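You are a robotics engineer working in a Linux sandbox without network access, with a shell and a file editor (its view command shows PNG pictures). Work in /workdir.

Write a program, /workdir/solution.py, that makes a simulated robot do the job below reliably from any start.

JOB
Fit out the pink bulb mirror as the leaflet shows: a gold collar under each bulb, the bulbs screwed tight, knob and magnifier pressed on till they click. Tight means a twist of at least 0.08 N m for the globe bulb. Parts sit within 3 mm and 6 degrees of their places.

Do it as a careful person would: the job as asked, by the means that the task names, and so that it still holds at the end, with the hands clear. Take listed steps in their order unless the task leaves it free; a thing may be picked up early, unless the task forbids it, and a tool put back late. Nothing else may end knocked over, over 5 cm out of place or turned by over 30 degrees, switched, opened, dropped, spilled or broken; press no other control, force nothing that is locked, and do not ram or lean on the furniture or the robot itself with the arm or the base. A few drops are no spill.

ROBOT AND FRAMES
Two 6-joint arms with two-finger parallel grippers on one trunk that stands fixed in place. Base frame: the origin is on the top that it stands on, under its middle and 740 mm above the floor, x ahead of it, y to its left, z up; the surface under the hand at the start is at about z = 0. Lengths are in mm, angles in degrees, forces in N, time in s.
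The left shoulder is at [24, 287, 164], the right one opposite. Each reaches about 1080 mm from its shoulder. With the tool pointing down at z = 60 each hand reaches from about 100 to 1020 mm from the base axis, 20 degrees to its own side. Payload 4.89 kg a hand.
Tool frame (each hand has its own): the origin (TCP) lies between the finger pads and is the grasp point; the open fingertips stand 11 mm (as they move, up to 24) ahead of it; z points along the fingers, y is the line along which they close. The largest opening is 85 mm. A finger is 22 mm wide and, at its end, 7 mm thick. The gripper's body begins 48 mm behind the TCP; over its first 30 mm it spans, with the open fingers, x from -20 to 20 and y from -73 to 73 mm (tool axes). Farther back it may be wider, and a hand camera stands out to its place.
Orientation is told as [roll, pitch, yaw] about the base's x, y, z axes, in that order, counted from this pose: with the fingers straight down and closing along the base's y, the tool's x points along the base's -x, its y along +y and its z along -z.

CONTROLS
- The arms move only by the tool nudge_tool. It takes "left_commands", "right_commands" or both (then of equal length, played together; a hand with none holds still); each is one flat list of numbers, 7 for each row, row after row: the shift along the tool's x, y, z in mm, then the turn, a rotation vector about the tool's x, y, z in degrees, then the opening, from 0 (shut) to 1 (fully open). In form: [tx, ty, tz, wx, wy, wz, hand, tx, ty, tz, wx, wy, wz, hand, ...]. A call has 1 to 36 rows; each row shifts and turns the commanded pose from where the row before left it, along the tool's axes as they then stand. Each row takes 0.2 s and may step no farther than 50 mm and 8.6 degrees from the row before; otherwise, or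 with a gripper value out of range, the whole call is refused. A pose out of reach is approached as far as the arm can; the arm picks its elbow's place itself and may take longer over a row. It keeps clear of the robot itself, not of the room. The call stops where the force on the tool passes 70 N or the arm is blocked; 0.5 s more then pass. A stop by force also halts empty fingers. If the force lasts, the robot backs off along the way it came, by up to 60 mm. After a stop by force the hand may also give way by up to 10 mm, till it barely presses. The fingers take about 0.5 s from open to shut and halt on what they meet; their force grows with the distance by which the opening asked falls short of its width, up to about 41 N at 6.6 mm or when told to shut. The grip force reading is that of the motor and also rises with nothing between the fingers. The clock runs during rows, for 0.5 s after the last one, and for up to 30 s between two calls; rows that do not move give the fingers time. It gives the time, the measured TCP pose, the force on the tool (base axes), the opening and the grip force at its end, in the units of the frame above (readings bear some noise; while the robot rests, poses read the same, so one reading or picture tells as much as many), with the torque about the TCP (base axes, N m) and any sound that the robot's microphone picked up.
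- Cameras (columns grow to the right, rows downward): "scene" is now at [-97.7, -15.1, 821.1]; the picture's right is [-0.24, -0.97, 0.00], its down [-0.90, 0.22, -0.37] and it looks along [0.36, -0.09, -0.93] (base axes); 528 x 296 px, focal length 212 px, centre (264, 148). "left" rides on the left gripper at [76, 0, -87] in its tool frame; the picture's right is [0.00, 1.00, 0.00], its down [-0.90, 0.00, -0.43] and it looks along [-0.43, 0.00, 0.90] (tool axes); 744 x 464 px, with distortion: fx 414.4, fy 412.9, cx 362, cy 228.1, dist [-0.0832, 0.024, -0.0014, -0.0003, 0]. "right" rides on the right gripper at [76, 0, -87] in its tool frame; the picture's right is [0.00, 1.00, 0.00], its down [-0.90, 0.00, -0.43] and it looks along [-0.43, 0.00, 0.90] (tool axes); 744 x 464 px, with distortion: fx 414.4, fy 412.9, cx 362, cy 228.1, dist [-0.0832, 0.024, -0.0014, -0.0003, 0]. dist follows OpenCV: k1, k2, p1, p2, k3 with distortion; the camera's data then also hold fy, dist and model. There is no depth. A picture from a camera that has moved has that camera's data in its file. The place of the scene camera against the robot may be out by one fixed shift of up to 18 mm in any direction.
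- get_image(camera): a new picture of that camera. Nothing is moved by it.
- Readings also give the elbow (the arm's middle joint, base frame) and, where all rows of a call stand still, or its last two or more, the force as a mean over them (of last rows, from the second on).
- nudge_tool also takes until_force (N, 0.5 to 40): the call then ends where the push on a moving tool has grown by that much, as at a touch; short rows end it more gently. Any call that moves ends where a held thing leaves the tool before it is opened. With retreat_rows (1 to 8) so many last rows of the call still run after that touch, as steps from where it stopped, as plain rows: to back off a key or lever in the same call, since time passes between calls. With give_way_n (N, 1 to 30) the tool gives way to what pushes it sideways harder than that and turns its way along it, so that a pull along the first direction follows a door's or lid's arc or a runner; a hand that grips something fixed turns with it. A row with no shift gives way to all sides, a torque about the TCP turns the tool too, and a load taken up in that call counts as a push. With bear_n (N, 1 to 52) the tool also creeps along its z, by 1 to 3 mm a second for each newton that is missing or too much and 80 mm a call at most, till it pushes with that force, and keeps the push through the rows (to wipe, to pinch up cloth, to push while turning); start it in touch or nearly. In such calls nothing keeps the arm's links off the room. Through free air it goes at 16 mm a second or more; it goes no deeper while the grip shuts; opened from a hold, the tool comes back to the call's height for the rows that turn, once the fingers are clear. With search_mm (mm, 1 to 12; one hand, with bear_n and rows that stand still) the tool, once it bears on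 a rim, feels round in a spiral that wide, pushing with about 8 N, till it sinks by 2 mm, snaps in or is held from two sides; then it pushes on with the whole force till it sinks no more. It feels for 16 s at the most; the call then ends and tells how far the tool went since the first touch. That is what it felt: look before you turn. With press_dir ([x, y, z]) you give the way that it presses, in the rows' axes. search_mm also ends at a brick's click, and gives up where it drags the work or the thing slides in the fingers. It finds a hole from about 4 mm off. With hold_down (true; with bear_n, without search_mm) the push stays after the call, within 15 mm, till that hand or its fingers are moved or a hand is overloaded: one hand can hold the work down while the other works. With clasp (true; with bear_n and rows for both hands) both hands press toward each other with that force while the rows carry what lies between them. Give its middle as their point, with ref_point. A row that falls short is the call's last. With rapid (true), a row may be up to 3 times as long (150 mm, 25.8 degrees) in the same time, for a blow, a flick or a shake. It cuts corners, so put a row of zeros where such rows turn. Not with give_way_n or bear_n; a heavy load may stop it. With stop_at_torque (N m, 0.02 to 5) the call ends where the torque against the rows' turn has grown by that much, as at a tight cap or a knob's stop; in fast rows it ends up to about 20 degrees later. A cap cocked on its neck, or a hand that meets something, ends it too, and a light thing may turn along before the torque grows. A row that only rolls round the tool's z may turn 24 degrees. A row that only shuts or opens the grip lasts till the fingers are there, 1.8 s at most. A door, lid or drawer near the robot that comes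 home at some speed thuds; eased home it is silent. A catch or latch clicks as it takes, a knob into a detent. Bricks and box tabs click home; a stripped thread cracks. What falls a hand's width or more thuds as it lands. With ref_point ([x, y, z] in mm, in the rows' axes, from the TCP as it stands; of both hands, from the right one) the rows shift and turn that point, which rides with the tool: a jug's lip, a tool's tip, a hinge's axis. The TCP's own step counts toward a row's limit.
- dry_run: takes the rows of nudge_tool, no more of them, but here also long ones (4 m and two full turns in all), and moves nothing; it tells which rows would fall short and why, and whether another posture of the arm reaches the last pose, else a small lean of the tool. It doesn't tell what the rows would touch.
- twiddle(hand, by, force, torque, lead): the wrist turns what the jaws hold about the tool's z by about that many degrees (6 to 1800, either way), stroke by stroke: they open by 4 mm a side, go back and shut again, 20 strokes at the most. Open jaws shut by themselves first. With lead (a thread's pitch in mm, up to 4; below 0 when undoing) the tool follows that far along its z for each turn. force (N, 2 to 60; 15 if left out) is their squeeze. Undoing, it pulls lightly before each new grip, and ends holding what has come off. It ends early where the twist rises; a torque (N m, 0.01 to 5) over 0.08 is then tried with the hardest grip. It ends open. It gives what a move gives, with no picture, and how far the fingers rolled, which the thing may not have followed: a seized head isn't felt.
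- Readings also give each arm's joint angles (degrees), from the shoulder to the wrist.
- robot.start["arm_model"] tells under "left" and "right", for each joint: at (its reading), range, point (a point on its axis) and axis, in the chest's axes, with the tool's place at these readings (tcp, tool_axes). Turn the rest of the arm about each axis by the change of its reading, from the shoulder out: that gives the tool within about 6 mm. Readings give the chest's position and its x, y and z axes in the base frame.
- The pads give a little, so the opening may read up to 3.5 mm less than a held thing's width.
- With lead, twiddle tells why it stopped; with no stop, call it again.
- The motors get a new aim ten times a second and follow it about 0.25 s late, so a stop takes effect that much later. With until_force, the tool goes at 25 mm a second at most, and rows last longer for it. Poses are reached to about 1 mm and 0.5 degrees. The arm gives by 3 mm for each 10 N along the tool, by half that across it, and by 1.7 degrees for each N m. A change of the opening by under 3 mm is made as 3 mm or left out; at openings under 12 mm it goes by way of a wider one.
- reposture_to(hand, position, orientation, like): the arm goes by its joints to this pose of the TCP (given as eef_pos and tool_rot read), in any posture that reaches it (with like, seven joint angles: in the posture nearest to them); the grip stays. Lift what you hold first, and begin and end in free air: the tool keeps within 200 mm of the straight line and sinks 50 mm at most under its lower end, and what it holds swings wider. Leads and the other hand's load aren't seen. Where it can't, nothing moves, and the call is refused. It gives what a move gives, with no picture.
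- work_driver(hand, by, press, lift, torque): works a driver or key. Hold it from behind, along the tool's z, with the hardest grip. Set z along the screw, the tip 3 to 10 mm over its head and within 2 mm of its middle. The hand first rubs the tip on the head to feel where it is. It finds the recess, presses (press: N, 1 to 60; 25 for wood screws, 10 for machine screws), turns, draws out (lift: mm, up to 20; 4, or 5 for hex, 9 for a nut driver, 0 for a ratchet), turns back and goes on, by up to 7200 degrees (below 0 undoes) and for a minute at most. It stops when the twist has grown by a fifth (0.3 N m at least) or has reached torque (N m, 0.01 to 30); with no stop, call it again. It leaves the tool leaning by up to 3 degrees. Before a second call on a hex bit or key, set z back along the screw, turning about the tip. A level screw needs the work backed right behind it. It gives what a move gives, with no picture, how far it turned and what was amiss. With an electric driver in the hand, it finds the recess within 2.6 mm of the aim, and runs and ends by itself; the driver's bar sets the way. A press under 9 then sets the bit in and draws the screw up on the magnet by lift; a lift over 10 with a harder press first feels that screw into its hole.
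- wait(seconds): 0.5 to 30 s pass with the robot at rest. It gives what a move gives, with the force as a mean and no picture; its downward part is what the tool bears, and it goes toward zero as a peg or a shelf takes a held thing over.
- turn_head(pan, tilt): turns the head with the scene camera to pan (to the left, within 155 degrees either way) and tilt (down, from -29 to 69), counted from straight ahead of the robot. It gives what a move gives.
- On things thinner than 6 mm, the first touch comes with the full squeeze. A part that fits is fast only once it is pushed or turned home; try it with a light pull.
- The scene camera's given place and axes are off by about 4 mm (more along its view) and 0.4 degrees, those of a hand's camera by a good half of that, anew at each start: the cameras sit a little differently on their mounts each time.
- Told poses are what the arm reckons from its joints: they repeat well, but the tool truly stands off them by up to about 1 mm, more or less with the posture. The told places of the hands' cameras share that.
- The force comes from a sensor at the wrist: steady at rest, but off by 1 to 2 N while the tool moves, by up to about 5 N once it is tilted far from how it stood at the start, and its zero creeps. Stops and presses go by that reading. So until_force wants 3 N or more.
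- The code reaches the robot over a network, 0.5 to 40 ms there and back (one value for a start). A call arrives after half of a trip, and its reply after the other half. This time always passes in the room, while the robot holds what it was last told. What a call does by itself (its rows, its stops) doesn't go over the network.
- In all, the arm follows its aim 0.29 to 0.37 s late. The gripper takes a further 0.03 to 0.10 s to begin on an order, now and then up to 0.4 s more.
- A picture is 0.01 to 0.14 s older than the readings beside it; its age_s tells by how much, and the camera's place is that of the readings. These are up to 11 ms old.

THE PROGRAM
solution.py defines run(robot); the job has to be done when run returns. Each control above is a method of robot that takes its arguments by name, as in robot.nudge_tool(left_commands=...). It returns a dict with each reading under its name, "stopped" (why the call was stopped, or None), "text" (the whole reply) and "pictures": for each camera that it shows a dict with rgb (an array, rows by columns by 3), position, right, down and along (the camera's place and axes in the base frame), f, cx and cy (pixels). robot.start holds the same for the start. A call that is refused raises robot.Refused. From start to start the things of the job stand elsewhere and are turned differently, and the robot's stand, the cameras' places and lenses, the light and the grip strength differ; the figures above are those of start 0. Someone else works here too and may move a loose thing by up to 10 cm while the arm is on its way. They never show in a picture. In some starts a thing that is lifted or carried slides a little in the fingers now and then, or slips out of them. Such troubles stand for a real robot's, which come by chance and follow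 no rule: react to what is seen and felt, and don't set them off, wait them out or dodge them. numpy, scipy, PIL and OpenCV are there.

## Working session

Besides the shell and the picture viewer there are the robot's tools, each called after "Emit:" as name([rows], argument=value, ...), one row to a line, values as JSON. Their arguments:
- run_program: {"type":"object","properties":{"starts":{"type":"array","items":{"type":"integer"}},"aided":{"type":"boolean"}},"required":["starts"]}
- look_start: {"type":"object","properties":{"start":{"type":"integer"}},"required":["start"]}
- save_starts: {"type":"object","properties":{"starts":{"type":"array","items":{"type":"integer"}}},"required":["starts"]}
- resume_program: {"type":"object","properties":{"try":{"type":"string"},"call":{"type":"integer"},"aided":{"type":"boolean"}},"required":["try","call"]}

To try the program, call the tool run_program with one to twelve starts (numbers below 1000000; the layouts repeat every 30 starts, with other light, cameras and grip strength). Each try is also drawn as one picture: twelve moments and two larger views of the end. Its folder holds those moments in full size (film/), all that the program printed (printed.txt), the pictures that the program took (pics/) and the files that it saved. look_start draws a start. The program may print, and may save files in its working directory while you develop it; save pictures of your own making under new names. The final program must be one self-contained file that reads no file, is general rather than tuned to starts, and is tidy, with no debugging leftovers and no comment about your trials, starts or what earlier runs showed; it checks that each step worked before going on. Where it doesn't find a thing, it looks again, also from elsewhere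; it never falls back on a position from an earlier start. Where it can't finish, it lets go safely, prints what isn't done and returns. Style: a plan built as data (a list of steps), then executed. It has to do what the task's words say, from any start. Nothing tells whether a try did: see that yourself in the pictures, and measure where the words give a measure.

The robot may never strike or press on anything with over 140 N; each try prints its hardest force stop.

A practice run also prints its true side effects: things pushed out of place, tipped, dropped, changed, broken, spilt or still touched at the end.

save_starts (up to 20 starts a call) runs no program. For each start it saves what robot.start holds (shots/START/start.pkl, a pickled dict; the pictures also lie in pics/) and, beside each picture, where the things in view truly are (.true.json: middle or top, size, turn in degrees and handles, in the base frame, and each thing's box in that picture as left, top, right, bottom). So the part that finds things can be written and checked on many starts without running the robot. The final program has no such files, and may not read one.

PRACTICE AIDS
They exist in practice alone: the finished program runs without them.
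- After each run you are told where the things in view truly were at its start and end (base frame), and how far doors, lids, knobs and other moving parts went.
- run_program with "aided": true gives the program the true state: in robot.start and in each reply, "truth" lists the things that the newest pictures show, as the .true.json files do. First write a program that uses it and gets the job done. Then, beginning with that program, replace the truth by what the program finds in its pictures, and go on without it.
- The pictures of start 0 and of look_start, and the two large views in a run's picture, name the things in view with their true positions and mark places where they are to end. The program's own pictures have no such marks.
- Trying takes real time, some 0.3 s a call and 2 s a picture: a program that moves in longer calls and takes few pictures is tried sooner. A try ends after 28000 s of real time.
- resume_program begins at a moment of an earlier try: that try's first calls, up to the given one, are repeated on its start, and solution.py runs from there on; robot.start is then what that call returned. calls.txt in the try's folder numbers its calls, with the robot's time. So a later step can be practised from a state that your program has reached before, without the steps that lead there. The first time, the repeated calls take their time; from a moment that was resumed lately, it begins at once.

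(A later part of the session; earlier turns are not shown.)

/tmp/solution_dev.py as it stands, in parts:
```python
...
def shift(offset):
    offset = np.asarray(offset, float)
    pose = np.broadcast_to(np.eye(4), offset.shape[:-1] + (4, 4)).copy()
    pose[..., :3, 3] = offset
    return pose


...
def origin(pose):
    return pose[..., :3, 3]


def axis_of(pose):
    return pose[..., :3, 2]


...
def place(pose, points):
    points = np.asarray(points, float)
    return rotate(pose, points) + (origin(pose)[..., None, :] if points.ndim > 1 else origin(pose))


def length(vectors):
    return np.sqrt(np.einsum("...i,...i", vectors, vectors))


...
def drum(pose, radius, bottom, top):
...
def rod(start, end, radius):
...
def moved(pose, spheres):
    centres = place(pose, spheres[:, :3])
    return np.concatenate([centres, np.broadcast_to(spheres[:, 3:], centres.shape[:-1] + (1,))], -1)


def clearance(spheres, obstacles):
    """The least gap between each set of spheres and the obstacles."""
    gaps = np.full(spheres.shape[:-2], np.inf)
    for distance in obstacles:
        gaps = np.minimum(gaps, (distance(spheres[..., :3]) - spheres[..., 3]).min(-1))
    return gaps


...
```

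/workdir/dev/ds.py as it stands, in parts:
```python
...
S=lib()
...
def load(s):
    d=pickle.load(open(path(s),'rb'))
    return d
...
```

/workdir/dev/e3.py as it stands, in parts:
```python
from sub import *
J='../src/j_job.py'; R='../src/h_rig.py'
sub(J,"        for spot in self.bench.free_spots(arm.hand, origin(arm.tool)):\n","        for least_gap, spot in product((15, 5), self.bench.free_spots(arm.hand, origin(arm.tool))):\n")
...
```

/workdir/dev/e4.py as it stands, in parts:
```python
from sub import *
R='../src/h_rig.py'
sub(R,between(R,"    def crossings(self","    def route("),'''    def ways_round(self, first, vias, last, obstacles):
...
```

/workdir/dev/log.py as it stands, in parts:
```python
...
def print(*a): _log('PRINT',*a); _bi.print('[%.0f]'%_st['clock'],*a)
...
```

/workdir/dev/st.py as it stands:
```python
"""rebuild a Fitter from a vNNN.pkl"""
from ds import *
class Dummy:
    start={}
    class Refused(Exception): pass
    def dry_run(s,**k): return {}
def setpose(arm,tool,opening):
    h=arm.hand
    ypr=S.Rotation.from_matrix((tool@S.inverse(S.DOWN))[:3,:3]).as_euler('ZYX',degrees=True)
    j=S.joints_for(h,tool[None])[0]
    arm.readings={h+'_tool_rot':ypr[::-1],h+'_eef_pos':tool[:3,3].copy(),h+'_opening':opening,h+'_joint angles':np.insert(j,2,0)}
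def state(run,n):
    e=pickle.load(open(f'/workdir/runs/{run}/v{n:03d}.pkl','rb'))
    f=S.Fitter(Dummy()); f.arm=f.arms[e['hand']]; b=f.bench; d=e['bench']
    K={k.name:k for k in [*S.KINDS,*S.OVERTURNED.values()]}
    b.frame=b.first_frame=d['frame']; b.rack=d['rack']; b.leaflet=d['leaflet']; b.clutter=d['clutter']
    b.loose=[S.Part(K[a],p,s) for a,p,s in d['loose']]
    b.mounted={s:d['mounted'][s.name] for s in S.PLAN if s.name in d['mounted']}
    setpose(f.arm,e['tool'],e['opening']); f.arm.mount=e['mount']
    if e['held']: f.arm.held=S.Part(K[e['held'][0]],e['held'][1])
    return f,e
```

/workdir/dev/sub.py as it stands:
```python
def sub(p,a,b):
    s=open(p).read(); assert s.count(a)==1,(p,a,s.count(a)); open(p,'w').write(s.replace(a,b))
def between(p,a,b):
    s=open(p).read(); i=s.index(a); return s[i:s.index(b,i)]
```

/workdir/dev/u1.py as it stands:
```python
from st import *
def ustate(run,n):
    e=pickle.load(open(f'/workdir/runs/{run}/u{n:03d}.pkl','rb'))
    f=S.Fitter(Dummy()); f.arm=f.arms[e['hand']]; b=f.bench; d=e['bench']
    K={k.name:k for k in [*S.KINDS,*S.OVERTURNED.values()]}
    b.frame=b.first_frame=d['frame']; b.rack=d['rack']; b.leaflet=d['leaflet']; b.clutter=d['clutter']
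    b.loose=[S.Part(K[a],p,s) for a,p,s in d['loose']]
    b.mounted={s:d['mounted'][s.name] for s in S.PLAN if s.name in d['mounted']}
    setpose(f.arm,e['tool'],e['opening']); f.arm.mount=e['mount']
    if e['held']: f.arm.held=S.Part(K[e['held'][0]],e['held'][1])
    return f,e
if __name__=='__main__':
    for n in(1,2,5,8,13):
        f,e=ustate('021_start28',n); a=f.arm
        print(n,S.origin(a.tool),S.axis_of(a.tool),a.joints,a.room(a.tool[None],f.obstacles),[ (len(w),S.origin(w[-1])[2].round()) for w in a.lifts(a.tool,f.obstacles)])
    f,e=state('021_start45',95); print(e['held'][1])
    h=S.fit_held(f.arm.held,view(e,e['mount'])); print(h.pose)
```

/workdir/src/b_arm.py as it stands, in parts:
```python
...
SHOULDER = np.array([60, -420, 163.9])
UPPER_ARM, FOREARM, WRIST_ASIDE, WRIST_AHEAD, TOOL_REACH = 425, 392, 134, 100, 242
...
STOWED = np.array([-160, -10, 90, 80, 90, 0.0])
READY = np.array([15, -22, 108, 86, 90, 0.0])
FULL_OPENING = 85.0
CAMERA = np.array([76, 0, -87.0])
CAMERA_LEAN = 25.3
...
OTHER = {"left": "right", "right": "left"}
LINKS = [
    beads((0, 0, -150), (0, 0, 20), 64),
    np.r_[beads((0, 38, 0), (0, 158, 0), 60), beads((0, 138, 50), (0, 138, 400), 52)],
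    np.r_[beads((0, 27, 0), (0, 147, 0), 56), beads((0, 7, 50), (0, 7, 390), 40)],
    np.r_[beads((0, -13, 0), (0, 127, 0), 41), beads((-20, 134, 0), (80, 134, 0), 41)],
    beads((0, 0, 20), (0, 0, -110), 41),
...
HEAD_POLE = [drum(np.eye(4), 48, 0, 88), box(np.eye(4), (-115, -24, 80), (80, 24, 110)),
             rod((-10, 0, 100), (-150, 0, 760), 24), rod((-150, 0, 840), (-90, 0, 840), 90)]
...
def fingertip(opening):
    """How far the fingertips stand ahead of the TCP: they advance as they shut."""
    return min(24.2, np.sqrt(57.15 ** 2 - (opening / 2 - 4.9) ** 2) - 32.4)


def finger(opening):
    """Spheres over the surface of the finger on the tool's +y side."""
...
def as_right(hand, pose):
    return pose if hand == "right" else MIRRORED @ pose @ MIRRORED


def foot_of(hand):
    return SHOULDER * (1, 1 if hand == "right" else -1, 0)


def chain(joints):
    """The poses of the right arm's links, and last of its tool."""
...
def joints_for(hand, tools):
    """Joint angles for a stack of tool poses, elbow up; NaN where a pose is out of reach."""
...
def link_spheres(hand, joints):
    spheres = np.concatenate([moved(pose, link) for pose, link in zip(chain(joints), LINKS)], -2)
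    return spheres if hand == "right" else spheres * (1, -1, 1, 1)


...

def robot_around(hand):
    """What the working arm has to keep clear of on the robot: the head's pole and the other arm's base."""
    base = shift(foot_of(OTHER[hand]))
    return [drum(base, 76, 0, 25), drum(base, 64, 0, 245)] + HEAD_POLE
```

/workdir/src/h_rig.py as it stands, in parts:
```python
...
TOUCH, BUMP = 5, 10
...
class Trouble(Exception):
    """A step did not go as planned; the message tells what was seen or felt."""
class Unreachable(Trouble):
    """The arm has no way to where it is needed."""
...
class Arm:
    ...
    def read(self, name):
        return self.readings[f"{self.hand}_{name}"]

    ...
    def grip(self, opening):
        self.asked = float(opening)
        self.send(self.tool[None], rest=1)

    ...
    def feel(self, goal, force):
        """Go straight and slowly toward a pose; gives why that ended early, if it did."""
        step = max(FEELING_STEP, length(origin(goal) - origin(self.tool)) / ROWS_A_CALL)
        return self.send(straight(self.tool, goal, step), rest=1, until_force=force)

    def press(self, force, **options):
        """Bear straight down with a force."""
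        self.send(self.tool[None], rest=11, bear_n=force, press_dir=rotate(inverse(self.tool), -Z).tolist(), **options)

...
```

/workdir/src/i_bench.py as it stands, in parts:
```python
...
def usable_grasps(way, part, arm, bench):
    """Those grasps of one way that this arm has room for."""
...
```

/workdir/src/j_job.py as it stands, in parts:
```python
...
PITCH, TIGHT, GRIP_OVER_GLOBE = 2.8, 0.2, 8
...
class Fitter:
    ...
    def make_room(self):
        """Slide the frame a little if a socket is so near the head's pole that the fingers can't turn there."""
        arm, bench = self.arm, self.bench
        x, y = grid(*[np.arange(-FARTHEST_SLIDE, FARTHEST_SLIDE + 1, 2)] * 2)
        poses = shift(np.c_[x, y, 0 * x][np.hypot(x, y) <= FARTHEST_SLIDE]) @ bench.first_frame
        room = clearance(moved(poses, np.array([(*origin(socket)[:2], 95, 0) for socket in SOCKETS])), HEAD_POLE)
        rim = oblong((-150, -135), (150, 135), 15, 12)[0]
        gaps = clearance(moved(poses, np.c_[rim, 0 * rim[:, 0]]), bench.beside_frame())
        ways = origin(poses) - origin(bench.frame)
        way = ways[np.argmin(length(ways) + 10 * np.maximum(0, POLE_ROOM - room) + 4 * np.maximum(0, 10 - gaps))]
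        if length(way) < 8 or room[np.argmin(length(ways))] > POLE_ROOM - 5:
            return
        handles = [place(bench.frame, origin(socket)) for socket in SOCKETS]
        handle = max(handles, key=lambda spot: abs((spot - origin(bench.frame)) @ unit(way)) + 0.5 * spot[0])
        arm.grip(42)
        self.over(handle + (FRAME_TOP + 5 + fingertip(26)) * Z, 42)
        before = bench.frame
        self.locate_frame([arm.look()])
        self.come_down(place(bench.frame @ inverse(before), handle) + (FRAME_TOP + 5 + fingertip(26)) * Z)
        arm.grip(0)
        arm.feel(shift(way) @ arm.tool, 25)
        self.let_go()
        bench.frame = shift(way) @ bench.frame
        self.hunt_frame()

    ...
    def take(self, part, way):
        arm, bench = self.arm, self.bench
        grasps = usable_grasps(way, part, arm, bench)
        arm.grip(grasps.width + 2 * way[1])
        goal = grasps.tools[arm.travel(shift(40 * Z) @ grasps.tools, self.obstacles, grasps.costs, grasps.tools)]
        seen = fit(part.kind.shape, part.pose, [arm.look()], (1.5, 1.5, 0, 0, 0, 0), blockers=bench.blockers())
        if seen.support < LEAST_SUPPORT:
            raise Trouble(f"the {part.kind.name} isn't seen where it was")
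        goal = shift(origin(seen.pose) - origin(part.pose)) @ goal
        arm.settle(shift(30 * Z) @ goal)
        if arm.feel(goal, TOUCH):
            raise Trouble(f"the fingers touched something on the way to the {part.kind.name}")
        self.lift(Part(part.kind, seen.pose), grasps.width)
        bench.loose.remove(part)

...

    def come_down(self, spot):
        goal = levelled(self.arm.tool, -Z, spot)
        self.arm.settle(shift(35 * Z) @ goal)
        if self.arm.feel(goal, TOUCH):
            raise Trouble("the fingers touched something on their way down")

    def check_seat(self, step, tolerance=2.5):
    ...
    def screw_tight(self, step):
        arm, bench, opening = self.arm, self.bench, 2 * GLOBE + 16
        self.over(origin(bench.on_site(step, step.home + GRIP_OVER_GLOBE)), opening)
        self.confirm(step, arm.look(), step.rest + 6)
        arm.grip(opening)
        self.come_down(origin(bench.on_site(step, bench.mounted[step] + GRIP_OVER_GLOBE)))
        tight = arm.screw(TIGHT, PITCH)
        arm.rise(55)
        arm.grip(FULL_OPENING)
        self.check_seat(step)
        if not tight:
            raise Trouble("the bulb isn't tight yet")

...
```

```bash
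cd /workdir/dev; cat > t6.py <<'E'
from ds import *
import re
D=sum((pickle.load(open(f'../runs/026_start{s}/dry.pkl','rb')) for s in(0,4)),[])
base=S.shift(S.foot_of('right'))
stow=S.link_spheres('right',S.STOWED)[len(S.LINKS[0]):]
def spheres(points): return (S.length(points[...,None,:]-stow[:,:3])-stow[:,3]).min(-1)
OB={'flange':S.drum(base,76,0,25),'base':S.drum(base,64,0,100),'shoulder':S.drum(base,64,100,245),'stowed':spheres,'foot':S.HEAD_POLE[0],'bracket':S.HEAD_POLE[1],'pole':S.HEAD_POLE[2]}
def parts(T,op):
    j=S.joints_for('left',T[None])[0]; one=S.finger(op); fing=np.r_[one,one*(1,-1,1,1)]
    L=[S.moved(p,l)*(1,-1,1,1) for p,l in zip(S.chain(j),S.LINKS)]
    G=S.GRIPPER_BODY
    return {'tips':S.moved(T,fing[fing[:,3]==0]),'knuckle':S.moved(T,np.r_[fing[fing[:,3]>0],G[6:]]),'body':S.moved(T,G[:3]),'box':S.moved(T,G[3:4]),'cam':S.moved(T,G[4:6]),'upper':L[1],'fore':L[2],'w1':L[3],'w2':L[4]}
def gaps(T,op): return {(a,b):S.clearance(s,[o]) for a,s in parts(T,op).items() for b,o in OB.items()}
ok=[];bad=[]
for ph,op,way,msg,nl in D:
    m=re.match(r'row (\d+)',msg)
    if not m: ok.append(gaps(way[-1],op)); continue
    k=int(m[1])-1-nl
    if k<2: continue
    why='body' if "robot's body" in msg else 'arm' if 'other arm' in msg else msg[:90]
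    ok.append(gaps(way[k-1],op)); bad.append((why,gaps(way[k],op),op,way[k]))
print(len(ok),len(bad),{b[0] for b in bad})
keys=list(ok[0]); lim={k:np.sort([o[k] for o in ok])[[0,3]] for k in keys}
from collections import defaultdict
c=defaultdict(list)
for why,g,op,T in bad:
    k=min(keys,key=lambda k:g[k]-lim[k][0] if lim[k][0]<60 else 999); c[k,why].append(g[k])
for k in keys:
    if lim[k][0]<60: print(k,'least ok',lim[k],*[f'| {w} n={len(v)} '+str(np.percentile(v,[10,50,90,100])) for (kk,w),v in c.items() if kk==k])
pickle.dump((ok,bad),open('dry2.pkl','wb'))
E
OMP_NUM_THREADS=1 python3 t6.py
```

```text
1942 140 {'body', 'arm'}
('tips', 'flange') least ok [33.58 34.73] | arm n=1 [59.11 59.11 59.11 59.11]
('tips', 'base') least ok [45.17 46.73] | arm n=10 [51.7  58.03 62.28 69.14]
('tips', 'shoulder') least ok [44.99 48.76] | arm n=8 [47.39 49.01 52.89 55.06]
('tips', 'stowed') least ok [34.4  49.96]
('tips', 'foot') least ok [-11.11  -7.92] | body n=10 [-9.29 -3.39  4.93  5.21]
('tips', 'bracket') least ok [-11.03  -7.82] | body n=2 [-1.05  0.61  2.27  2.68]
('tips', 'pole') least ok [31.31 31.68] | body n=11 [33.4  34.5  38.92 40.5 ]
('knuckle', 'flange') least ok [39.3  41.83]
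('knuckle', 'base') least ok [24.32 27.73]
('knuckle', 'shoulder') least ok [24.3  27.65] | arm n=6 [31.18 35.63 40.69 43.94]
('knuckle', 'stowed') least ok [18.37 36.59] | arm n=1 [18.93 18.93 18.93 18.93]
('knuckle', 'foot') least ok [-19.79 -14.31] | body n=5 [-17.97  -9.05  -7.72  -7.05]
('knuckle', 'bracket') least ok [-41.98 -39.15] | body n=2 [-41.8  -41.25 -40.71 -40.57]
('knuckle', 'pole') least ok [10.78 13.45] | body n=2 [12.18 14.26 16.35 16.87]
('body', 'base') least ok [34.71 39.64]
('body', 'shoulder') least ok [20.79 24.28] | arm n=7 [21.68 25.33 27.38 27.42]
('body', 'stowed') least ok [47.83 51.6 ] | arm n=3 [49.27 56.34 65.42 67.69]
('body', 'foot') least ok [ 1.1  11.57]
('body', 'bracket') least ok [-33.62 -26.84] | body n=1 [-29.77 -29.77 -29.77 -29.77]
('body', 'pole') least ok [30.08 33.55] | body n=3 [30.2  37.16 38.36 38.66]
('box', 'flange') least ok [55.87 60.62]
('box', 'base') least ok [10.47 13.7 ]
('box', 'shoulder') least ok [-11.2   -6.82]
('box', 'stowed') least ok [20.99 27.68] | arm n=3 [17.64 20.33 22.02 22.44]
('box', 'foot') least ok [-14.69  -2.99]
('box', 'bracket') least ok [-30.63 -26.38]
('box', 'pole') least ok [ 8.26 12.54]
('cam', 'flange') least ok [42.49 54.01]
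('cam', 'base') least ok [14.46 17.59] | arm n=2 [26.36 32.4  38.44 39.95]
('cam', 'shoulder') least ok [-26.27 -22.33] | arm n=23 [-25.76 -19.19  -6.77   2.17]
('cam', 'stowed') least ok [11.57 20.3 ] | arm n=36 [18.58 26.68 36.38 45.18]
('cam', 'foot') least ok [-8.45 -4.47] | body n=1 [-3.85 -3.85 -3.85 -3.85]
('cam', 'bracket') least ok [-34.86 -26.26]
('cam', 'pole') least ok [ 6.97 11.18]
('upper', 'pole') least ok [39.71 46.89]
('fore', 'pole') least ok [16.23 30.38]
('w1', 'shoulder') least ok [1.78 7.2 ]
('w1', 'stowed') least ok [55.96 59.03]
('w1', 'foot') least ok [-4.47  5.33]
('w1', 'bracket') least ok [-38.65 -22.  ]
('w1', 'pole') least ok [12.37 13.9 ]
('w2', 'base') least ok [45.95 48.97]
('w2', 'shoulder') least ok [-21.47 -15.05] | arm n=1 [-21.79 -21.79 -21.79 -21.79]
('w2', 'stowed') least ok [39.92 41.69] | arm n=2 [37.54 39.25 40.97 41.39]
('w2', 'foot') least ok [ 8.28 19.65]
('w2', 'bracket') least ok [-30.68 -17.54]
('w2', 'pole') least ok [20.07 24.73]
```

```bash
cd /workdir/dev; cat > t7.py <<'E'
from ds import *
import re
D=sum((pickle.load(open(f'../runs/026_start{s}/dry.pkl','rb')) for s in(0,4)),[])
ok=[];bad=[];why=[];ops=[[],[]]
for ph,op,way,msg,nl in D:
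    m=re.match(r'row (\d+)',msg)
    if not m: ok+=[way[-1],way[-6],way[-11],way[-16]]; ops[0]+=[op]*4; continue
    k=int(m[1])-1-nl
    if k<2: continue
    ok.append(way[k-1]); bad.append(way[k]); why.append('body' if "robot's body" in msg else 'arm'); ops[0].append(op); ops[1].append(op)
ok=np.array(ok);bad=np.array(bad);why=np.array(why)
print(D[0][3],sum(bool(d[3]) for d in D))
M=np.array([1,-1,1])
def own(T):
    c=S.chain(S.joints_for('left',T)); P={}
    def seg(p,a,b): return S.place(p,np.linspace(a,b,12))*M
    P['upper']=seg(c[1],(0,138,0),(0,138,425)); P['fore']=seg(c[2],(0,7,0),(0,7,392)); P['fore138']=seg(c[2],(0,138,0),(0,138,392));P['w1']=seg(c[3],(0,7,0),(0,134,0)); P['w2']=seg(c[3],(0,134,0),(100,134,0))
    for a,b in((-242,-142),(-142,-80),(-80,-40),(-40,0),(0,20),(-242,0)): P[f't{a}_{b}']=S.place(T,np.linspace((0,0,a),(0,0,b),12))
    P['cam']=S.place(T,np.array([S.CAMERA]))
    return P
c=S.chain(S.STOWED); O={}
O['base']=S.rod((60,-420,0),(60,-420,164),0); O['baseH']=S.rod((60,-420,0),(60,-420,200),0)
sh=S.place(c[1],(0,138,0)); O['sh']=S.rod((60,-420,164),sh,0); O['up']=S.rod(sh,S.place(c[1],(0,138,425)),0); O['up0']=S.rod((60,-420,164),S.origin(c[2]),0)
O['pole']=S.rod((-10,0,100),(-150,0,760),0); O['z100']=S.rod((0,0,0),(0,0,100),0); O['z164']=S.rod((0,0,0),(0,0,164),0); O['z300']=S.rod((0,0,0),(0,0,300),0);O['z700']=S.rod((0,0,0),(0,0,700),0)
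A,B=own(ok),own(bad); left=np.ones(len(bad),bool)
F={(a,o):(O[o](A[a]).min(-1),O[o](B[a]).min(-1)) for a in A for o in O}
for it in range(9):
    k=max(F,key=lambda k:((F[k][1]<np.sort(F[k][0])[2]+1)&left).sum()); t=np.sort(F[k][0])[[0,2,10,30]]; hit=(F[k][1]<t[1]+1)&left
    print(k,t,hit.sum(),set(why[hit])); left&=~hit
print(left.sum(),len(bad))
for i in np.nonzero(left)[0][:25]: print(why[i],S.origin(bad[i]).round(),S.axis_of(bad[i]),bad[i][:3,0],ops[1][i])
E
OMP_NUM_THREADS=1 python3 t7.py
```

```text
 238
('cam', 'base') [83.96 86.74 90.38 94.91] 10 {np.str_('arm')}
('cam', 'baseH') [67.58 70.66 74.65 83.2 ] 8 {np.str_('arm')}
('t-142_-80', 'base') [125.24 129.01 133.71 138.6 ] 4 {np.str_('arm')}
('w2', 'base') [116.9  118.62 132.89 146.56] 3 {np.str_('arm')}
('t0_20', 'z100') [58.48 70.12 74.22 77.07] 3 {np.str_('body')}
('cam', 'up') [ 90.01 105.17 122.37 135.07] 3 {np.str_('arm')}
('t-142_-80', 'z164') [74.09 79.84 83.57 89.17] 2 {np.str_('body')}
('t-80_-40', 'base') [124.28 126.41 130.65 134.46] 2 {np.str_('arm')}
('t-242_-142', 'up') [158.03 164.43 169.44 175.52] 1 {np.str_('arm')}
104 140
arm [ 150. -260.   81.] [ 0.13  0.08 -0.99] [-0.23 -0.97 -0.11] 85
arm [ 172. -301.   97.] [-0.19  0.13 -0.97] [-0.58 -0.82  0.  ] 85
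arm [ 202. -325.  113.] [ 0.07 -0.01 -1.  ] [-0.82 -0.57 -0.05] 85
arm [ 132. -296.   81.] [-0.11 -0.12 -0.99] [-0.17 -0.98  0.14] 85
arm [ 245. -381.  105.] [ 0.21 -0.24 -0.95] [-0.9  -0.43 -0.09] 85
arm [ 220. -377.  105.] [ 0.03 -0.06 -1.  ] [-0.68 -0.74  0.02] 85
arm [ 196. -354.  145.] [ 0.02  0.   -1.  ] [-0.72 -0.7  -0.01] 85
arm [ 185. -330.  129.] [-0.04  0.02 -1.  ] [-0.83 -0.56  0.02] 85
arm [ 124. -269.   65.] [ 0.1   0.04 -0.99] [-0.75 -0.65 -0.1 ] 85
arm [ 209. -369.  105.] [-0.02 -0.17 -0.99] [-0.86 -0.5   0.1 ] 85
arm [ 204. -372.   89.] [ 0.01  0.02 -1.  ] [-0.98  0.19 -0.  ] 85
arm [ 207. -396.   89.] [-0.17 -0.15 -0.98] [-0.99  0.03  0.16] 85
arm [ 207. -359.   89.] [-0.11 -0.06 -0.99] [-0.77 -0.63  0.12] 85
arm [  74. -264.   57.] [-0.04 -0.06 -1.  ] [-0.47 -0.88  0.07] 85
arm [ 225. -361.   81.] [ 0.02  0.01 -1.  ] [-0.67 -0.74 -0.03] 85
arm [ 187. -388.  105.] [-0.02 -0.33 -0.94] [-1.    0.08 -0.  ] 85
arm [ 159. -322.  137.] [ 0.06 -0.06 -1.  ] [-0.87 -0.49 -0.02] 85
arm [ 195. -341.  105.] [-0.03 -0.09 -1.  ] [-0.6  -0.8   0.09] 85
arm [ 189. -309.   65.] [ 0.02 -0.01 -1.  ] [-0.91 -0.41 -0.01] 85
arm [ 204. -375.  145.] [ 0.23 -0.45 -0.87] [-0.82 -0.57  0.08] 59
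arm [ 140. -259.   89.] [-0.24  0.3  -0.92] [-0.78 -0.63 -0.  ] 59
arm [ 188. -338.  105.] [ 0.02 -0.07 -1.  ] [-0.96 -0.28  0.  ] 59
arm [  69. -286.   81.] [ 0.03  0.04 -1.  ] [-0.18  0.98  0.03] 59
arm [ 203. -355.  137.] [ 0.14 -0.18 -0.97] [-0.72 -0.69  0.03] 59
arm [ 208. -421.  137.] [-0.02 -0.31 -0.95] [-0.84 -0.52  0.18] 59
```

```bash
cd /workdir/dev; cat > t8.py <<'E'
exec(open('t7.py').read().split("M=np.array")[0])
from scipy.optimize import differential_evolution as de
c=S.chain(S.STOWED)
OA={'shoulder':S.rod((60,-420,64),(60,-420,184),60),'housing':S.rod(*S.place(c[1],np.array([(0,38,0),(0,158,0.)])),60),'upper':S.rod(*S.place(c[1],np.array([(0,138,0),(0,138,400.)])),50)}
def oth(p): return np.min([o(p) for o in OA.values()],0)
okA=ok[S.origin(ok)[:,1]<-180]; opo=np.array(ops[0])[S.origin(ok)[:,1]<-180]; bA=bad[why=='arm']; opb=np.array(ops[1])[why=='arm']
def fixed(T,op):
    j=S.joints_for('left',T); L=[S.moved(p,l)*(1,-1,1,1) for p,l in zip(S.chain(j),S.LINKS)]
    F=np.array([S.moved(t,np.r_[S.finger(o),S.finger(o)*(1,-1,1,1)]) for t,o in [(t,85 if o>70 else o) for t,o in zip(T,op)]],dtype=object)
    G=S.GRIPPER_BODY
    return {'fing':np.array([S.clearance(np.array(f,float),[oth]) for f in F]),'body':S.clearance(S.moved(T,G[:3]),[oth]),'knuck':S.clearance(S.moved(T,G[6:]),[oth]),'box':S.clearance(S.moved(T,G[3:4]),[oth]),'cam':S.clearance(S.moved(T,G[4:6]),[oth]),'w1':S.clearance(L[3],[oth]),'w2':S.clearance(L[4],[oth])}
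A,B=fixed(okA,opo),fixed(bA,opb)
for k in A: print(k,np.sort(A[k])[[0,2,10,30]],np.sort(B[k])[[0,2,10,30,60]])
def cost(x):
    p=np.array([x[0],0,x[1]]); a=oth(S.place(okA,p)); b=oth(S.place(bA,p))
    return (a<x[2]).sum()+(b>x[2]).sum()
r=de(cost,[(40,140),(-150,-30),(20,110)],seed=0,popsize=30,tol=0); print(r.x,r.fun,len(bA),len(okA))
p=np.array([r.x[0],0,r.x[1]]); rest=oth(S.place(bA,p))>r.x[2]
for i in np.nonzero(rest)[0]: print({k:round(float(B[k][i])) for k in B},opb[i])
E
OMP_NUM_THREADS=1 python3 t8.py
```

```text
 238
fing [19.43 23.58 33.32 37.92] [20.82 34.61 50.73 57.21 70.76]
body [25.91 29.2  35.08 40.07] [25.1  28.57 44.81 51.08 61.63]
knuck [16.04 21.97 28.58 31.65] [23.45 32.51 42.23 52.43 63.63]
box [-5.59 -2.76  5.66 11.53] [ -6.78  -3.17  53.85 102.11 114.95]
cam [-3.94 -2.    1.6   6.29] [-7.12 -5.79 -1.79  3.34 10.96]
w1 [22.81 25.46 44.82 55.81] [ 18.95  25.    99.9  116.15 130.81]
w2 [ 6.24  9.28 28.17 33.73] [-1.33  3.49 33.97 61.5  67.47]
[  66.91 -112.48   42.32] 84.0 103 3449
{'fing': 94, 'body': 68, 'knuck': 82, 'box': 125, 'cam': 11, 'w1': 116, 'w2': 67} 85
{'fing': 89, 'body': 70, 'knuck': 76, 'box': 124, 'cam': 11, 'w1': 138, 'w2': 75} 85
{'fing': 103, 'body': 70, 'knuck': 88, 'box': 125, 'cam': 6, 'w1': 138, 'w2': 75} 85
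{'fing': 63, 'body': 61, 'knuck': 58, 'box': 114, 'cam': 7, 'w1': 136, 'w2': 66} 85
{'fing': 108, 'body': 77, 'knuck': 94, 'box': 133, 'cam': 13, 'w1': 124, 'w2': 78} 85
{'fing': 67, 'body': 66, 'knuck': 59, 'box': 117, 'cam': 18, 'w1': 114, 'w2': 72} 85
{'fing': 68, 'body': 63, 'knuck': 59, 'box': 115, 'cam': 14, 'w1': 113, 'w2': 75} 85
{'fing': 54, 'body': 50, 'knuck': 47, 'box': 100, 'cam': 3, 'w1': 114, 'w2': 63} 85
{'fing': 87, 'body': 63, 'knuck': 75, 'box': 117, 'cam': 4, 'w1': 134, 'w2': 73} 85
{'fing': 64, 'body': 55, 'knuck': 56, 'box': 108, 'cam': 12, 'w1': 103, 'w2': 54} 85
{'fing': 82, 'body': 68, 'knuck': 76, 'box': 122, 'cam': 7, 'w1': 140, 'w2': 75} 85
{'fing': 59, 'body': 69, 'knuck': 57, 'box': 121, 'cam': 11, 'w1': 131, 'w2': 77} 85
{'fing': 80, 'body': 72, 'knuck': 74, 'box': 126, 'cam': 15, 'w1': 138, 'w2': 78} 85
{'fing': 26, 'body': 39, 'knuck': 30, 'box': 13, 'cam': 118, 'w1': 107, 'w2': 52} 85
{'fing': 72, 'body': 64, 'knuck': 63, 'box': 117, 'cam': 11, 'w1': 121, 'w2': 65} 85
{'fing': 79, 'body': 73, 'knuck': 70, 'box': 124, 'cam': 19, 'w1': 117, 'w2': 73} 85
{'fing': 67, 'body': 48, 'knuck': 67, 'box': 54, 'cam': 123, 'w1': 19, 'w2': 3} 85
{'fing': 72, 'body': 66, 'knuck': 64, 'box': 119, 'cam': 14, 'w1': 141, 'w2': 74} 85
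{'fing': 88, 'body': 70, 'knuck': 76, 'box': 124, 'cam': 13, 'w1': 115, 'w2': 69} 85
{'fing': 58, 'body': 73, 'knuck': 52, 'box': 117, 'cam': 15, 'w1': 92, 'w2': 78} 59
{'fing': 68, 'body': 59, 'knuck': 63, 'box': 112, 'cam': 4, 'w1': 147, 'w2': 70} 59
{'fing': 55, 'body': 31, 'knuck': 42, 'box': 1, 'cam': 112, 'w1': 100, 'w2': 32} 59
{'fing': 74, 'body': 63, 'knuck': 63, 'box': 116, 'cam': 8, 'w1': 146, 'w2': 73} 59
{'fing': 55, 'body': 61, 'knuck': 49, 'box': 110, 'cam': 20, 'w1': 128, 'w2': 73} 59
{'fing': 62, 'body': 64, 'knuck': 70, 'box': 119, 'cam': 3, 'w1': 143, 'w2': 72} 59
{'fing': 51, 'body': 51, 'knuck': 43, 'box': 101, 'cam': 8, 'w1': 152, 'w2': 64} 59
{'fing': 65, 'body': 64, 'knuck': 60, 'box': 117, 'cam': 10, 'w1': 129, 'w2': 68} 59
{'fing': 65, 'body': 62, 'knuck': 59, 'box': 115, 'cam': 12, 'w1': 104, 'w2': 62} 59
{'fing': 57, 'body': 38, 'knuck': 47, 'box': 8, 'cam': 119, 'w1': 111, 'w2': 45} 59
{'fing': 49, 'body': 50, 'knuck': 43, 'box': 100, 'cam': 8, 'w1': 117, 'w2': 65} 59
{'fing': 69, 'body': 67, 'knuck': 60, 'box': 119, 'cam': 12, 'w1': 94, 'w2': 74} 59
{'fing': 71, 'body': 66, 'knuck': 64, 'box': 119, 'cam': 8, 'w1': 127, 'w2': 68} 25
{'fing': 55, 'body': 31, 'knuck': 46, 'box': 0, 'cam': 113, 'w1': 99, 'w2': 32} 25
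{'fing': 58, 'body': 62, 'knuck': 49, 'box': 111, 'cam': 18, 'w1': 108, 'w2': 62} 25
{'fing': 52, 'body': 52, 'knuck': 54, 'box': 103, 'cam': 5, 'w1': 125, 'w2': 67} 25
{'fing': 87, 'body': 74, 'knuck': 76, 'box': 128, 'cam': 16, 'w1': 123, 'w2': 75} 25
{'fing': 72, 'body': 62, 'knuck': 69, 'box': 114, 'cam': 8, 'w1': 119, 'w2': 74} 25
{'fing': 119, 'body': 89, 'knuck': 119, 'box': 122, 'cam': 143, 'w1': 25, 'w2': 0} 25
{'fing': 21, 'body': 60, 'knuck': 23, 'box': 63, 'cam': 108, 'w1': 117, 'w2': 65} 85
{'fing': 95, 'body': 76, 'knuck': 82, 'box': 130, 'cam': 17, 'w1': 95, 'w2': 77} 85
{'fing': 52, 'body': 53, 'knuck': 58, 'box': 104, 'cam': 4, 'w1': 152, 'w2': 67} 85
{'fing': 68, 'body': 68, 'knuck': 60, 'box': 118, 'cam': 19, 'w1': 113, 'w2': 70} 85
{'fing': 65, 'body': 29, 'knuck': 51, 'box': -3, 'cam': 112, 'w1': 100, 'w2': 33} 85
{'fing': 74, 'body': 64, 'knuck': 62, 'box': 116, 'cam': 11, 'w1': 143, 'w2': 73} 85
{'fing': 79, 'body': 72, 'knuck': 77, 'box': 127, 'cam': 9, 'w1': 131, 'w2': 78} 85
{'fing': 75, 'body': 67, 'knuck': 64, 'box': 119, 'cam': 17, 'w1': 117, 'w2': 73} 59
{'fing': 49, 'body': 51, 'knuck': 55, 'box': 102, 'cam': 4, 'w1': 153, 'w2': 66} 59
{'fing': 53, 'body': 51, 'knuck': 53, 'box': 102, 'cam': 4, 'w1': 126, 'w2': 66} 59
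{'fing': 56, 'body': 62, 'knuck': 68, 'box': 115, 'cam': 3, 'w1': 145, 'w2': 70} 59
{'fing': 88, 'body': 75, 'knuck': 83, 'box': 130, 'cam': 12, 'w1': 131, 'w2': 78} 59
{'fing': 80, 'body': 70, 'knuck': 78, 'box': 125, 'cam': 7, 'w1': 134, 'w2': 74} 59
{'fing': 70, 'body': 56, 'knuck': 64, 'box': 108, 'cam': 1, 'w1': 152, 'w2': 68} 59
{'fing': 99, 'body': 69, 'knuck': 88, 'box': 128, 'cam': 14, 'w1': 107, 'w2': 68} 59
{'fing': 69, 'body': 64, 'knuck': 58, 'box': 116, 'cam': 17, 'w1': 120, 'w2': 72} 59
{'fing': 57, 'body': 28, 'knuck': 47, 'box': -4, 'cam': 110, 'w1': 104, 'w2': 32} 59
{'fing': 43, 'body': 31, 'knuck': 33, 'box': 6, 'cam': 108, 'w1': 101, 'w2': 32} 59
{'fing': 96, 'body': 71, 'knuck': 85, 'box': 127, 'cam': 8, 'w1': 127, 'w2': 72} 59
{'fing': 81, 'body': 73, 'knuck': 84, 'box': 128, 'cam': 11, 'w1': 137, 'w2': 79} 25
{'fing': 78, 'body': 62, 'knuck': 69, 'box': 115, 'cam': 4, 'w1': 129, 'w2': 72} 25
{'fing': 49, 'body': 55, 'knuck': 38, 'box': 102, 'cam': 22, 'w1': 122, 'w2': 65} 25
{'fing': 62, 'body': 59, 'knuck': 53, 'box': 109, 'cam': 16, 'w1': 120, 'w2': 61} 25
{'fing': 63, 'body': 29, 'knuck': 53, 'box': -3, 'cam': 110, 'w1': 90, 'w2': 29} 25
{'fing': 51, 'body': 30, 'knuck': 39, 'box': 0, 'cam': 110, 'w1': 105, 'w2': 34} 25
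{'fing': 85, 'body': 68, 'knuck': 82, 'box': 123, 'cam': 6, 'w1': 134, 'w2': 76} 25
{'fing': 51, 'body': 54, 'knuck': 41, 'box': 103, 'cam': 16, 'w1': 120, 'w2': 67} 25
{'fing': 88, 'body': 72, 'knuck': 77, 'box': 127, 'cam': 10, 'w1': 116, 'w2': 80} 25
{'fing': 50, 'body': 25, 'knuck': 45, 'box': -7, 'cam': 107, 'w1': 103, 'w2': 29} 25
{'fing': 78, 'body': 64, 'knuck': 74, 'box': 118, 'cam': 5, 'w1': 145, 'w2': 74} 25
{'fing': 129, 'body': 81, 'knuck': 125, 'box': 78, 'cam': 161, 'w1': 25, 'w2': -1} 85
```

```bash
cd /workdir/dev; cat > t9.py <<'E'
exec(open('t6.py').read().split("ok=[];bad=[]")[0])
from u1 import *
f,e=state('025_start64',114); T=e['tool'].copy(); T[2,3]=58
print(S.axis_of(T),T[:3,0],S.joints_for('left',T[None]))
print({k:round(float(v)) for k,v in gaps(T,59).items() if v<70})
ok,bad=pickle.load(open('dry2.pkl','rb'))
for why,g,op,T in bad:
    if why=='body': print(S.origin(T).round(),{k[0]+'/'+k[1]:round(float(v)) for k,v in g.items() if v<42 and k[1]=='pole' or v<5})
E
OMP_NUM_THREADS=1 python3 t9.py | cut -c1-200
```

```text
[-0.45  0.13 -0.88] [-0.37  0.87  0.32] [[64.75 61.94 36.72 79.3  69.36 -2.38]]
{('tips', 'flange'): 36, ('tips', 'base'): 34, ('tips', 'shoulder'): 42, ('tips', 'stowed'): 69, ('knuckle', 'flange'): 68, ('knuckle', 'base'): 33, ('knuckle', 'shoulder'): 32, ('knuckle', 'stowed'):
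[71. 59. 49.] {'tips/foot': 1, 'tips/bracket': 2, 'tips/pole': 39, 'knuckle/foot': -6, 'knuckle/bracket': -22, 'knuckle/pole': 22, 'box/pole': 38}
[ 29. -85.  49.] {'tips/foot': -4, 'tips/pole': 38, 'knuckle/foot': -1, 'knuckle/bracket': -6, 'knuckle/pole': 30, 'w1/pole': 30}
[115. -37.  41.] {'knuckle/foot': -9, 'knuckle/bracket': -27, 'knuckle/pole': 27, 'body/bracket': -15, 'box/bracket': 5, 'box/pole': 40, 'w2/bracket': 4}
[88. 11. 49.] {'tips/foot': -1, 'tips/bracket': -4, 'tips/pole': 33, 'knuckle/foot': -5, 'knuckle/bracket': -9, 'knuckle/pole': 20, 'body/bracket': -3}
[81. 16. 57.] {'tips/foot': -7, 'tips/bracket': 5, 'tips/pole': 33, 'knuckle/foot': -3, 'knuckle/bracket': 3, 'knuckle/pole': 25, 'body/bracket': 2}
[ 104. -122.   33.] {'body/bracket': -12, 'body/pole': 39, 'cam/foot': -4, 'cam/bracket': -12, 'w1/pole': 27, 'w2/bracket': -13, 'w2/pole': 26}
[77. 26. 65.] {'tips/foot': -8, 'tips/bracket': -3, 'knuckle/bracket': -5}
[ 94. -28.  33.] {'tips/foot': 3, 'tips/bracket': -1, 'knuckle/foot': 1, 'knuckle/bracket': -22, 'knuckle/pole': 31}
[91. 44. 49.] {'tips/foot': -4, 'tips/bracket': 2, 'tips/pole': 34, 'knuckle/foot': -10, 'knuckle/bracket': -21, 'knuckle/pole': 14}
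[70. 62. 65.] {'tips/foot': -3, 'tips/pole': 37, 'knuckle/foot': -13, 'knuckle/bracket': -27, 'knuckle/pole': 19, 'body/bracket': -4}
[80. 26. 41.] {'tips/foot': 3, 'tips/bracket': 3, 'tips/pole': 40, 'knuckle/foot': -5, 'knuckle/bracket': -18, 'knuckle/pole': 26, 'body/bracket': 1}
[93. 15. 25.] {'knuckle/foot': -16, 'knuckle/bracket': -30, 'knuckle/pole': 17, 'body/bracket': -30, 'body/pole': 28, 'box/bracket': -5, 'box/pole': 19, 'w1/pole': 35, 'w2/bracket': 4, 'w2/pole': 29}
[103.  27.  25.] {'knuckle/foot': -9, 'knuckle/bracket': -29, 'knuckle/pole': 27, 'body/bracket': -21, 'body/pole': 39, 'box/bracket': -7, 'box/pole': 27, 'w1/pole': 37, 'w2/bracket': 3, 'w2/pole': 39
[ 68. -63.  49.] {'tips/foot': 3, 'knuckle/foot': -10, 'knuckle/bracket': -24, 'knuckle/pole': 17, 'body/pole': 42, 'cam/pole': 34}
[ 74. -41.  33.] {'tips/foot': 4, 'tips/bracket': 3, 'knuckle/bracket': -10}
[ 79. -12.  41.] {'tips/foot': -11, 'tips/bracket': -1, 'tips/pole': 38, 'knuckle/foot': -3, 'knuckle/bracket': -21, 'knuckle/pole': 27}
[81. 91. 49.] {'knuckle/foot': -8, 'knuckle/bracket': -4, 'knuckle/pole': 37, 'body/bracket': -30, 'body/pole': 37, 'box/bracket': -11, 'box/pole': 15, 'w2/bracket': -20}
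[ 36. -73.  49.] {'tips/foot': 5, 'knuckle/pole': 37, 'w1/pole': 36}
[93. 21. 49.] {'tips/foot': -1, 'tips/bracket': 0, 'tips/pole': 36, 'knuckle/foot': -7, 'knuckle/bracket': -20, 'knuckle/pole': 21, 'body/bracket': -1}
[ 12. -70.  25.] {'tips/foot': -9, 'tips/pole': 41, 'knuckle/pole': 38}
[72. 72. 49.] {'tips/foot': -1, 'tips/bracket': 1, 'tips/pole': 35, 'knuckle/foot': -5, 'knuckle/bracket': -20, 'knuckle/pole': 19}
[ 68. -74.  25.] {}
[123.  14.  25.] {'knuckle/foot': -9, 'knuckle/bracket': -31, 'knuckle/pole': 27, 'body/bracket': -19, 'w2/bracket': 2, 'w2/pole': 41}
[115. -23.  25.] {'knuckle/foot': -9, 'knuckle/bracket': -28, 'knuckle/pole': 27, 'body/bracket': -23, 'body/pole': 37, 'box/bracket': -5, 'box/pole': 32, 'w1/pole': 25, 'w2/bracket': 1, 'w2/pole': 29
[93. -1. 41.] {'tips/foot': 3, 'knuckle/bracket': -4}
[98. -2. 25.] {'tips/foot': 4, 'knuckle/foot': -17, 'knuckle/bracket': -41, 'knuckle/pole': 13, 'body/bracket': -12, 'box/bracket': 1}
[95. 24. 33.] {'knuckle/foot': -18, 'knuckle/bracket': -39, 'knuckle/pole': 12, 'body/bracket': -10}
[107.  23.  25.] {'knuckle/foot': -7, 'knuckle/bracket': -5, 'knuckle/pole': 27, 'body/bracket': -14, 'cam/bracket': 3}
[ 76. -59.  25.] {'tips/foot': 4, 'knuckle/foot': -19, 'knuckle/bracket': -38, 'knuckle/pole': 15, 'body/bracket': -10, 'body/pole': 40, 'w1/pole': 40}
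[ 14. -91.  41.] {'tips/foot': 4, 'knuckle/pole': 40}
[ 60. -55.  41.] {'tips/foot': -8, 'tips/bracket': 2, 'knuckle/bracket': -13, 'knuckle/pole': 39}
[ 64. -75.  25.] {'knuckle/foot': -16, 'knuckle/bracket': -33, 'knuckle/pole': 19, 'body/bracket': 0, 'body/pole': 37, 'box/pole': 28, 'w1/pole': 30, 'w2/pole': 39}
[ 79. -48.  57.] {'tips/foot': 1, 'tips/bracket': -3, 'tips/pole': 37, 'knuckle/foot': -4, 'knuckle/bracket': -10, 'knuckle/pole': 20, 'w1/pole': 33}
[ 60. -60.  49.] {'tips/foot': -5, 'tips/bracket': 3, 'tips/pole': 34, 'knuckle/foot': -3, 'knuckle/bracket': -7, 'knuckle/pole': 21}
[85.  0. 65.] {'tips/foot': -3, 'tips/bracket': -3, 'tips/pole': 34, 'knuckle/foot': -5, 'knuckle/bracket': -16, 'knuckle/pole': 20}
[83.  8. 65.] {'tips/foot': -2, 'tips/bracket': 1, 'knuckle/bracket': 0}
[102.  -0.  25.] {'knuckle/foot': -18, 'knuckle/bracket': -42, 'knuckle/pole': 14, 'body/bracket': -11}
```

```bash
cd /workdir/dev; cat > e5.py <<'E'
from sub import *
A='../src/b_arm.py'; J='../src/j_job.py'; R='../src/h_rig.py'
s=open(A).read()
open(A,'w').write(s[:s.index("def robot_around")]+'''def robot_around(hand):
    """What the working arm has to keep clear of on the robot: the head's pole and, with the berth
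    that the robot gives them, the base, shoulder and upper arm of the stowed arm."""
    other = OTHER[hand]
    upper_arm = as_right(other, chain(STOWED)[1] @ shift(138 * Y))
    foot, shoulder, elbow = foot_of(other), origin(upper_arm), place(upper_arm, UPPER_ARM * Z)
    return [drum(shift(foot), 76 + BERTH, 0, 25 + BERTH), rod(foot, foot + 184 * Z, 60 + BERTH),
            rod(foot + SHOULDER[2] * Z, shoulder, 60 + BERTH), rod(shoulder, elbow, 50 + BERTH)] + HEAD_POLE
''')
sub(A,"FULL_OPENING = 85.0\n","FULL_OPENING, BERTH = 85.0, 26\n")
sub(R,'''    def press(self, force''','''    def reach(self, goal, what):
        """Feel the way to a pose beside something, and make sure of having got there."""
        if self.feel(goal, TOUCH):
            raise Trouble(f"the fingers touched something on their way to the {what}")
        if length(origin(goal) - origin(self.tool)) > 4:
            raise Unreachable(f"the {self.hand} hand doesn't get as far as the {what}")

    def press(self, force''')
sub(J,'''        if arm.feel(goal, TOUCH):
            raise Trouble(f"the fingers touched something on the way to the {part.kind.name}")
''','''        arm.reach(goal, part.kind.name)
''')
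sub(J,'''    def come_down(self, spot):''','''    def come_down(self, spot, what):''')
sub(J,'''        if self.arm.feel(goal, TOUCH):
            raise Trouble("the fingers touched something on their way down")
''','''        self.arm.reach(goal, what)
''')
sub(J,"fingertip(26)) * Z)\n        arm.grip(0)","fingertip(26)) * Z, \"socket\")\n        arm.grip(0)")
sub(J,"bench.mounted[step] + GRIP_OVER_GLOBE)))\n","bench.mounted[step] + GRIP_OVER_GLOBE)), \"bulb\")\n")
E
python3 e5.py; cat > t10.py <<'E'
from u1 import *
import json,time
print(S.place(S.as_right('left',S.chain(S.STOWED)[1]@S.shift(138*S.Y)),np.array([(0,0,0),(0,0,425.)])))
for n in(113,116):
    f,e=state('025_start64',n); b=f.bench
    for p in b.loose:
        for h in f.arms:
            r=[]
            for w in S.BULB_WAYS:
                g=S.usable_grasps(w,p,f.arms[h],b); r.append((len(g.tools),round(float(g.costs.min(initial=9999)))))
            print(n,p.middle,h,r)
for s in range(30):
    T=sum((json.load(open(p)) if isinstance(json.load(open(p)),list) else json.load(open(p)).get('things',[]) for p in glob.glob(f'../shots/{s}/pics/*.true.json')),[])
    d=sorted({(round(min(np.hypot(t['centre'][0]-60,abs(t['centre'][1])-420) for _ in[0])),t['name'][-6:]) for t in T if t['name'] in('globe bulb','bulb collar','dimmer knob','round magnifier')})
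    print(s,d[:2],end='; ')
E
OMP_NUM_THREADS=1 python3 t10.py
```

```text
[[107.2  549.68 163.9 ]
 [176.55 524.44 582.44]]
113 [ 187.41 -380.23   22.7 ] left [(0, 9999), (0, 9999), (6, 796), (0, 9999), (0, 9999), (0, 9999)]
113 [ 187.41 -380.23   22.7 ] right [(0, 9999), (0, 9999), (8, 573), (0, 9999), (4, 662), (0, 9999)]
116 [ 187.46 -378.79   22.47] left [(0, 9999), (0, 9999), (4, 838), (0, 9999), (0, 9999), (0, 9999)]
116 [ 187.46 -378.79   22.47] right [(0, 9999), (0, 9999), (6, 578), (0, 9999), (4, 602), (0, 9999)]
0 [(129, 'collar'), (225, 'collar')]; 1 [(162, 'e bulb'), (185, 'collar')]; 2 [(189, 'e bulb'), (274, 'collar')]; 3 [(157, 'collar'), (169, 'e bulb')]; 4 [(129, 'e bulb'), (167, 'e bulb')]; 5 [(215, 'collar'), (219, 'e bulb')]; 6 [(166, 'collar'), (169, 'e bulb')]; 7 [(195, 'collar'), (216, 'collar')]; 8 [(151, 'e bulb'), (178, 'collar')]; 9 [(261, 'e bulb'), (281, 'collar')]; 10 [(191, 'collar'), (217, 'r knob')]; 11 [(187, 'e bulb'), (189, 'collar')]; 12 [(198, 'e bulb'), (209, 'r knob')]; 13 [(194, 'collar'), (256, 'e bulb')]; 14 [(282, 'collar'), (297, 'e bulb')]; 15 [(150, 'e bulb'), (197, 'e bulb')]; 16 [(198, 'collar'), (207, 'e bulb')]; 17 [(219, 'e bulb'), (223, 'collar')]; 18 [(173, 'e bulb'), (239, 'collar')]; 19 [(189, 'e bulb'), (195, 'collar')]; 20 [(188, 'e bulb'), (232, 'r knob')]; 21 [(149, 'collar'), (207, 'e bulb')]; 22 [(159, 'e bulb'), (200, 'collar')]; 23 [(163, 'e bulb'), (207, 'e bulb')]; 24 [(144, 'e bulb'), (222, 'collar')]; 25 [(176, 'r knob'), (185, 'collar')]; 26 [(215, 'collar'), (221, 'e bulb')]; 27 [(141, 'nifier'), (155, 'e bulb')]; 28 [(145, 'e bulb'), (259, 'e bulb')]; 29 [(172, 'collar'), (179, 'e bulb')]; 
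```

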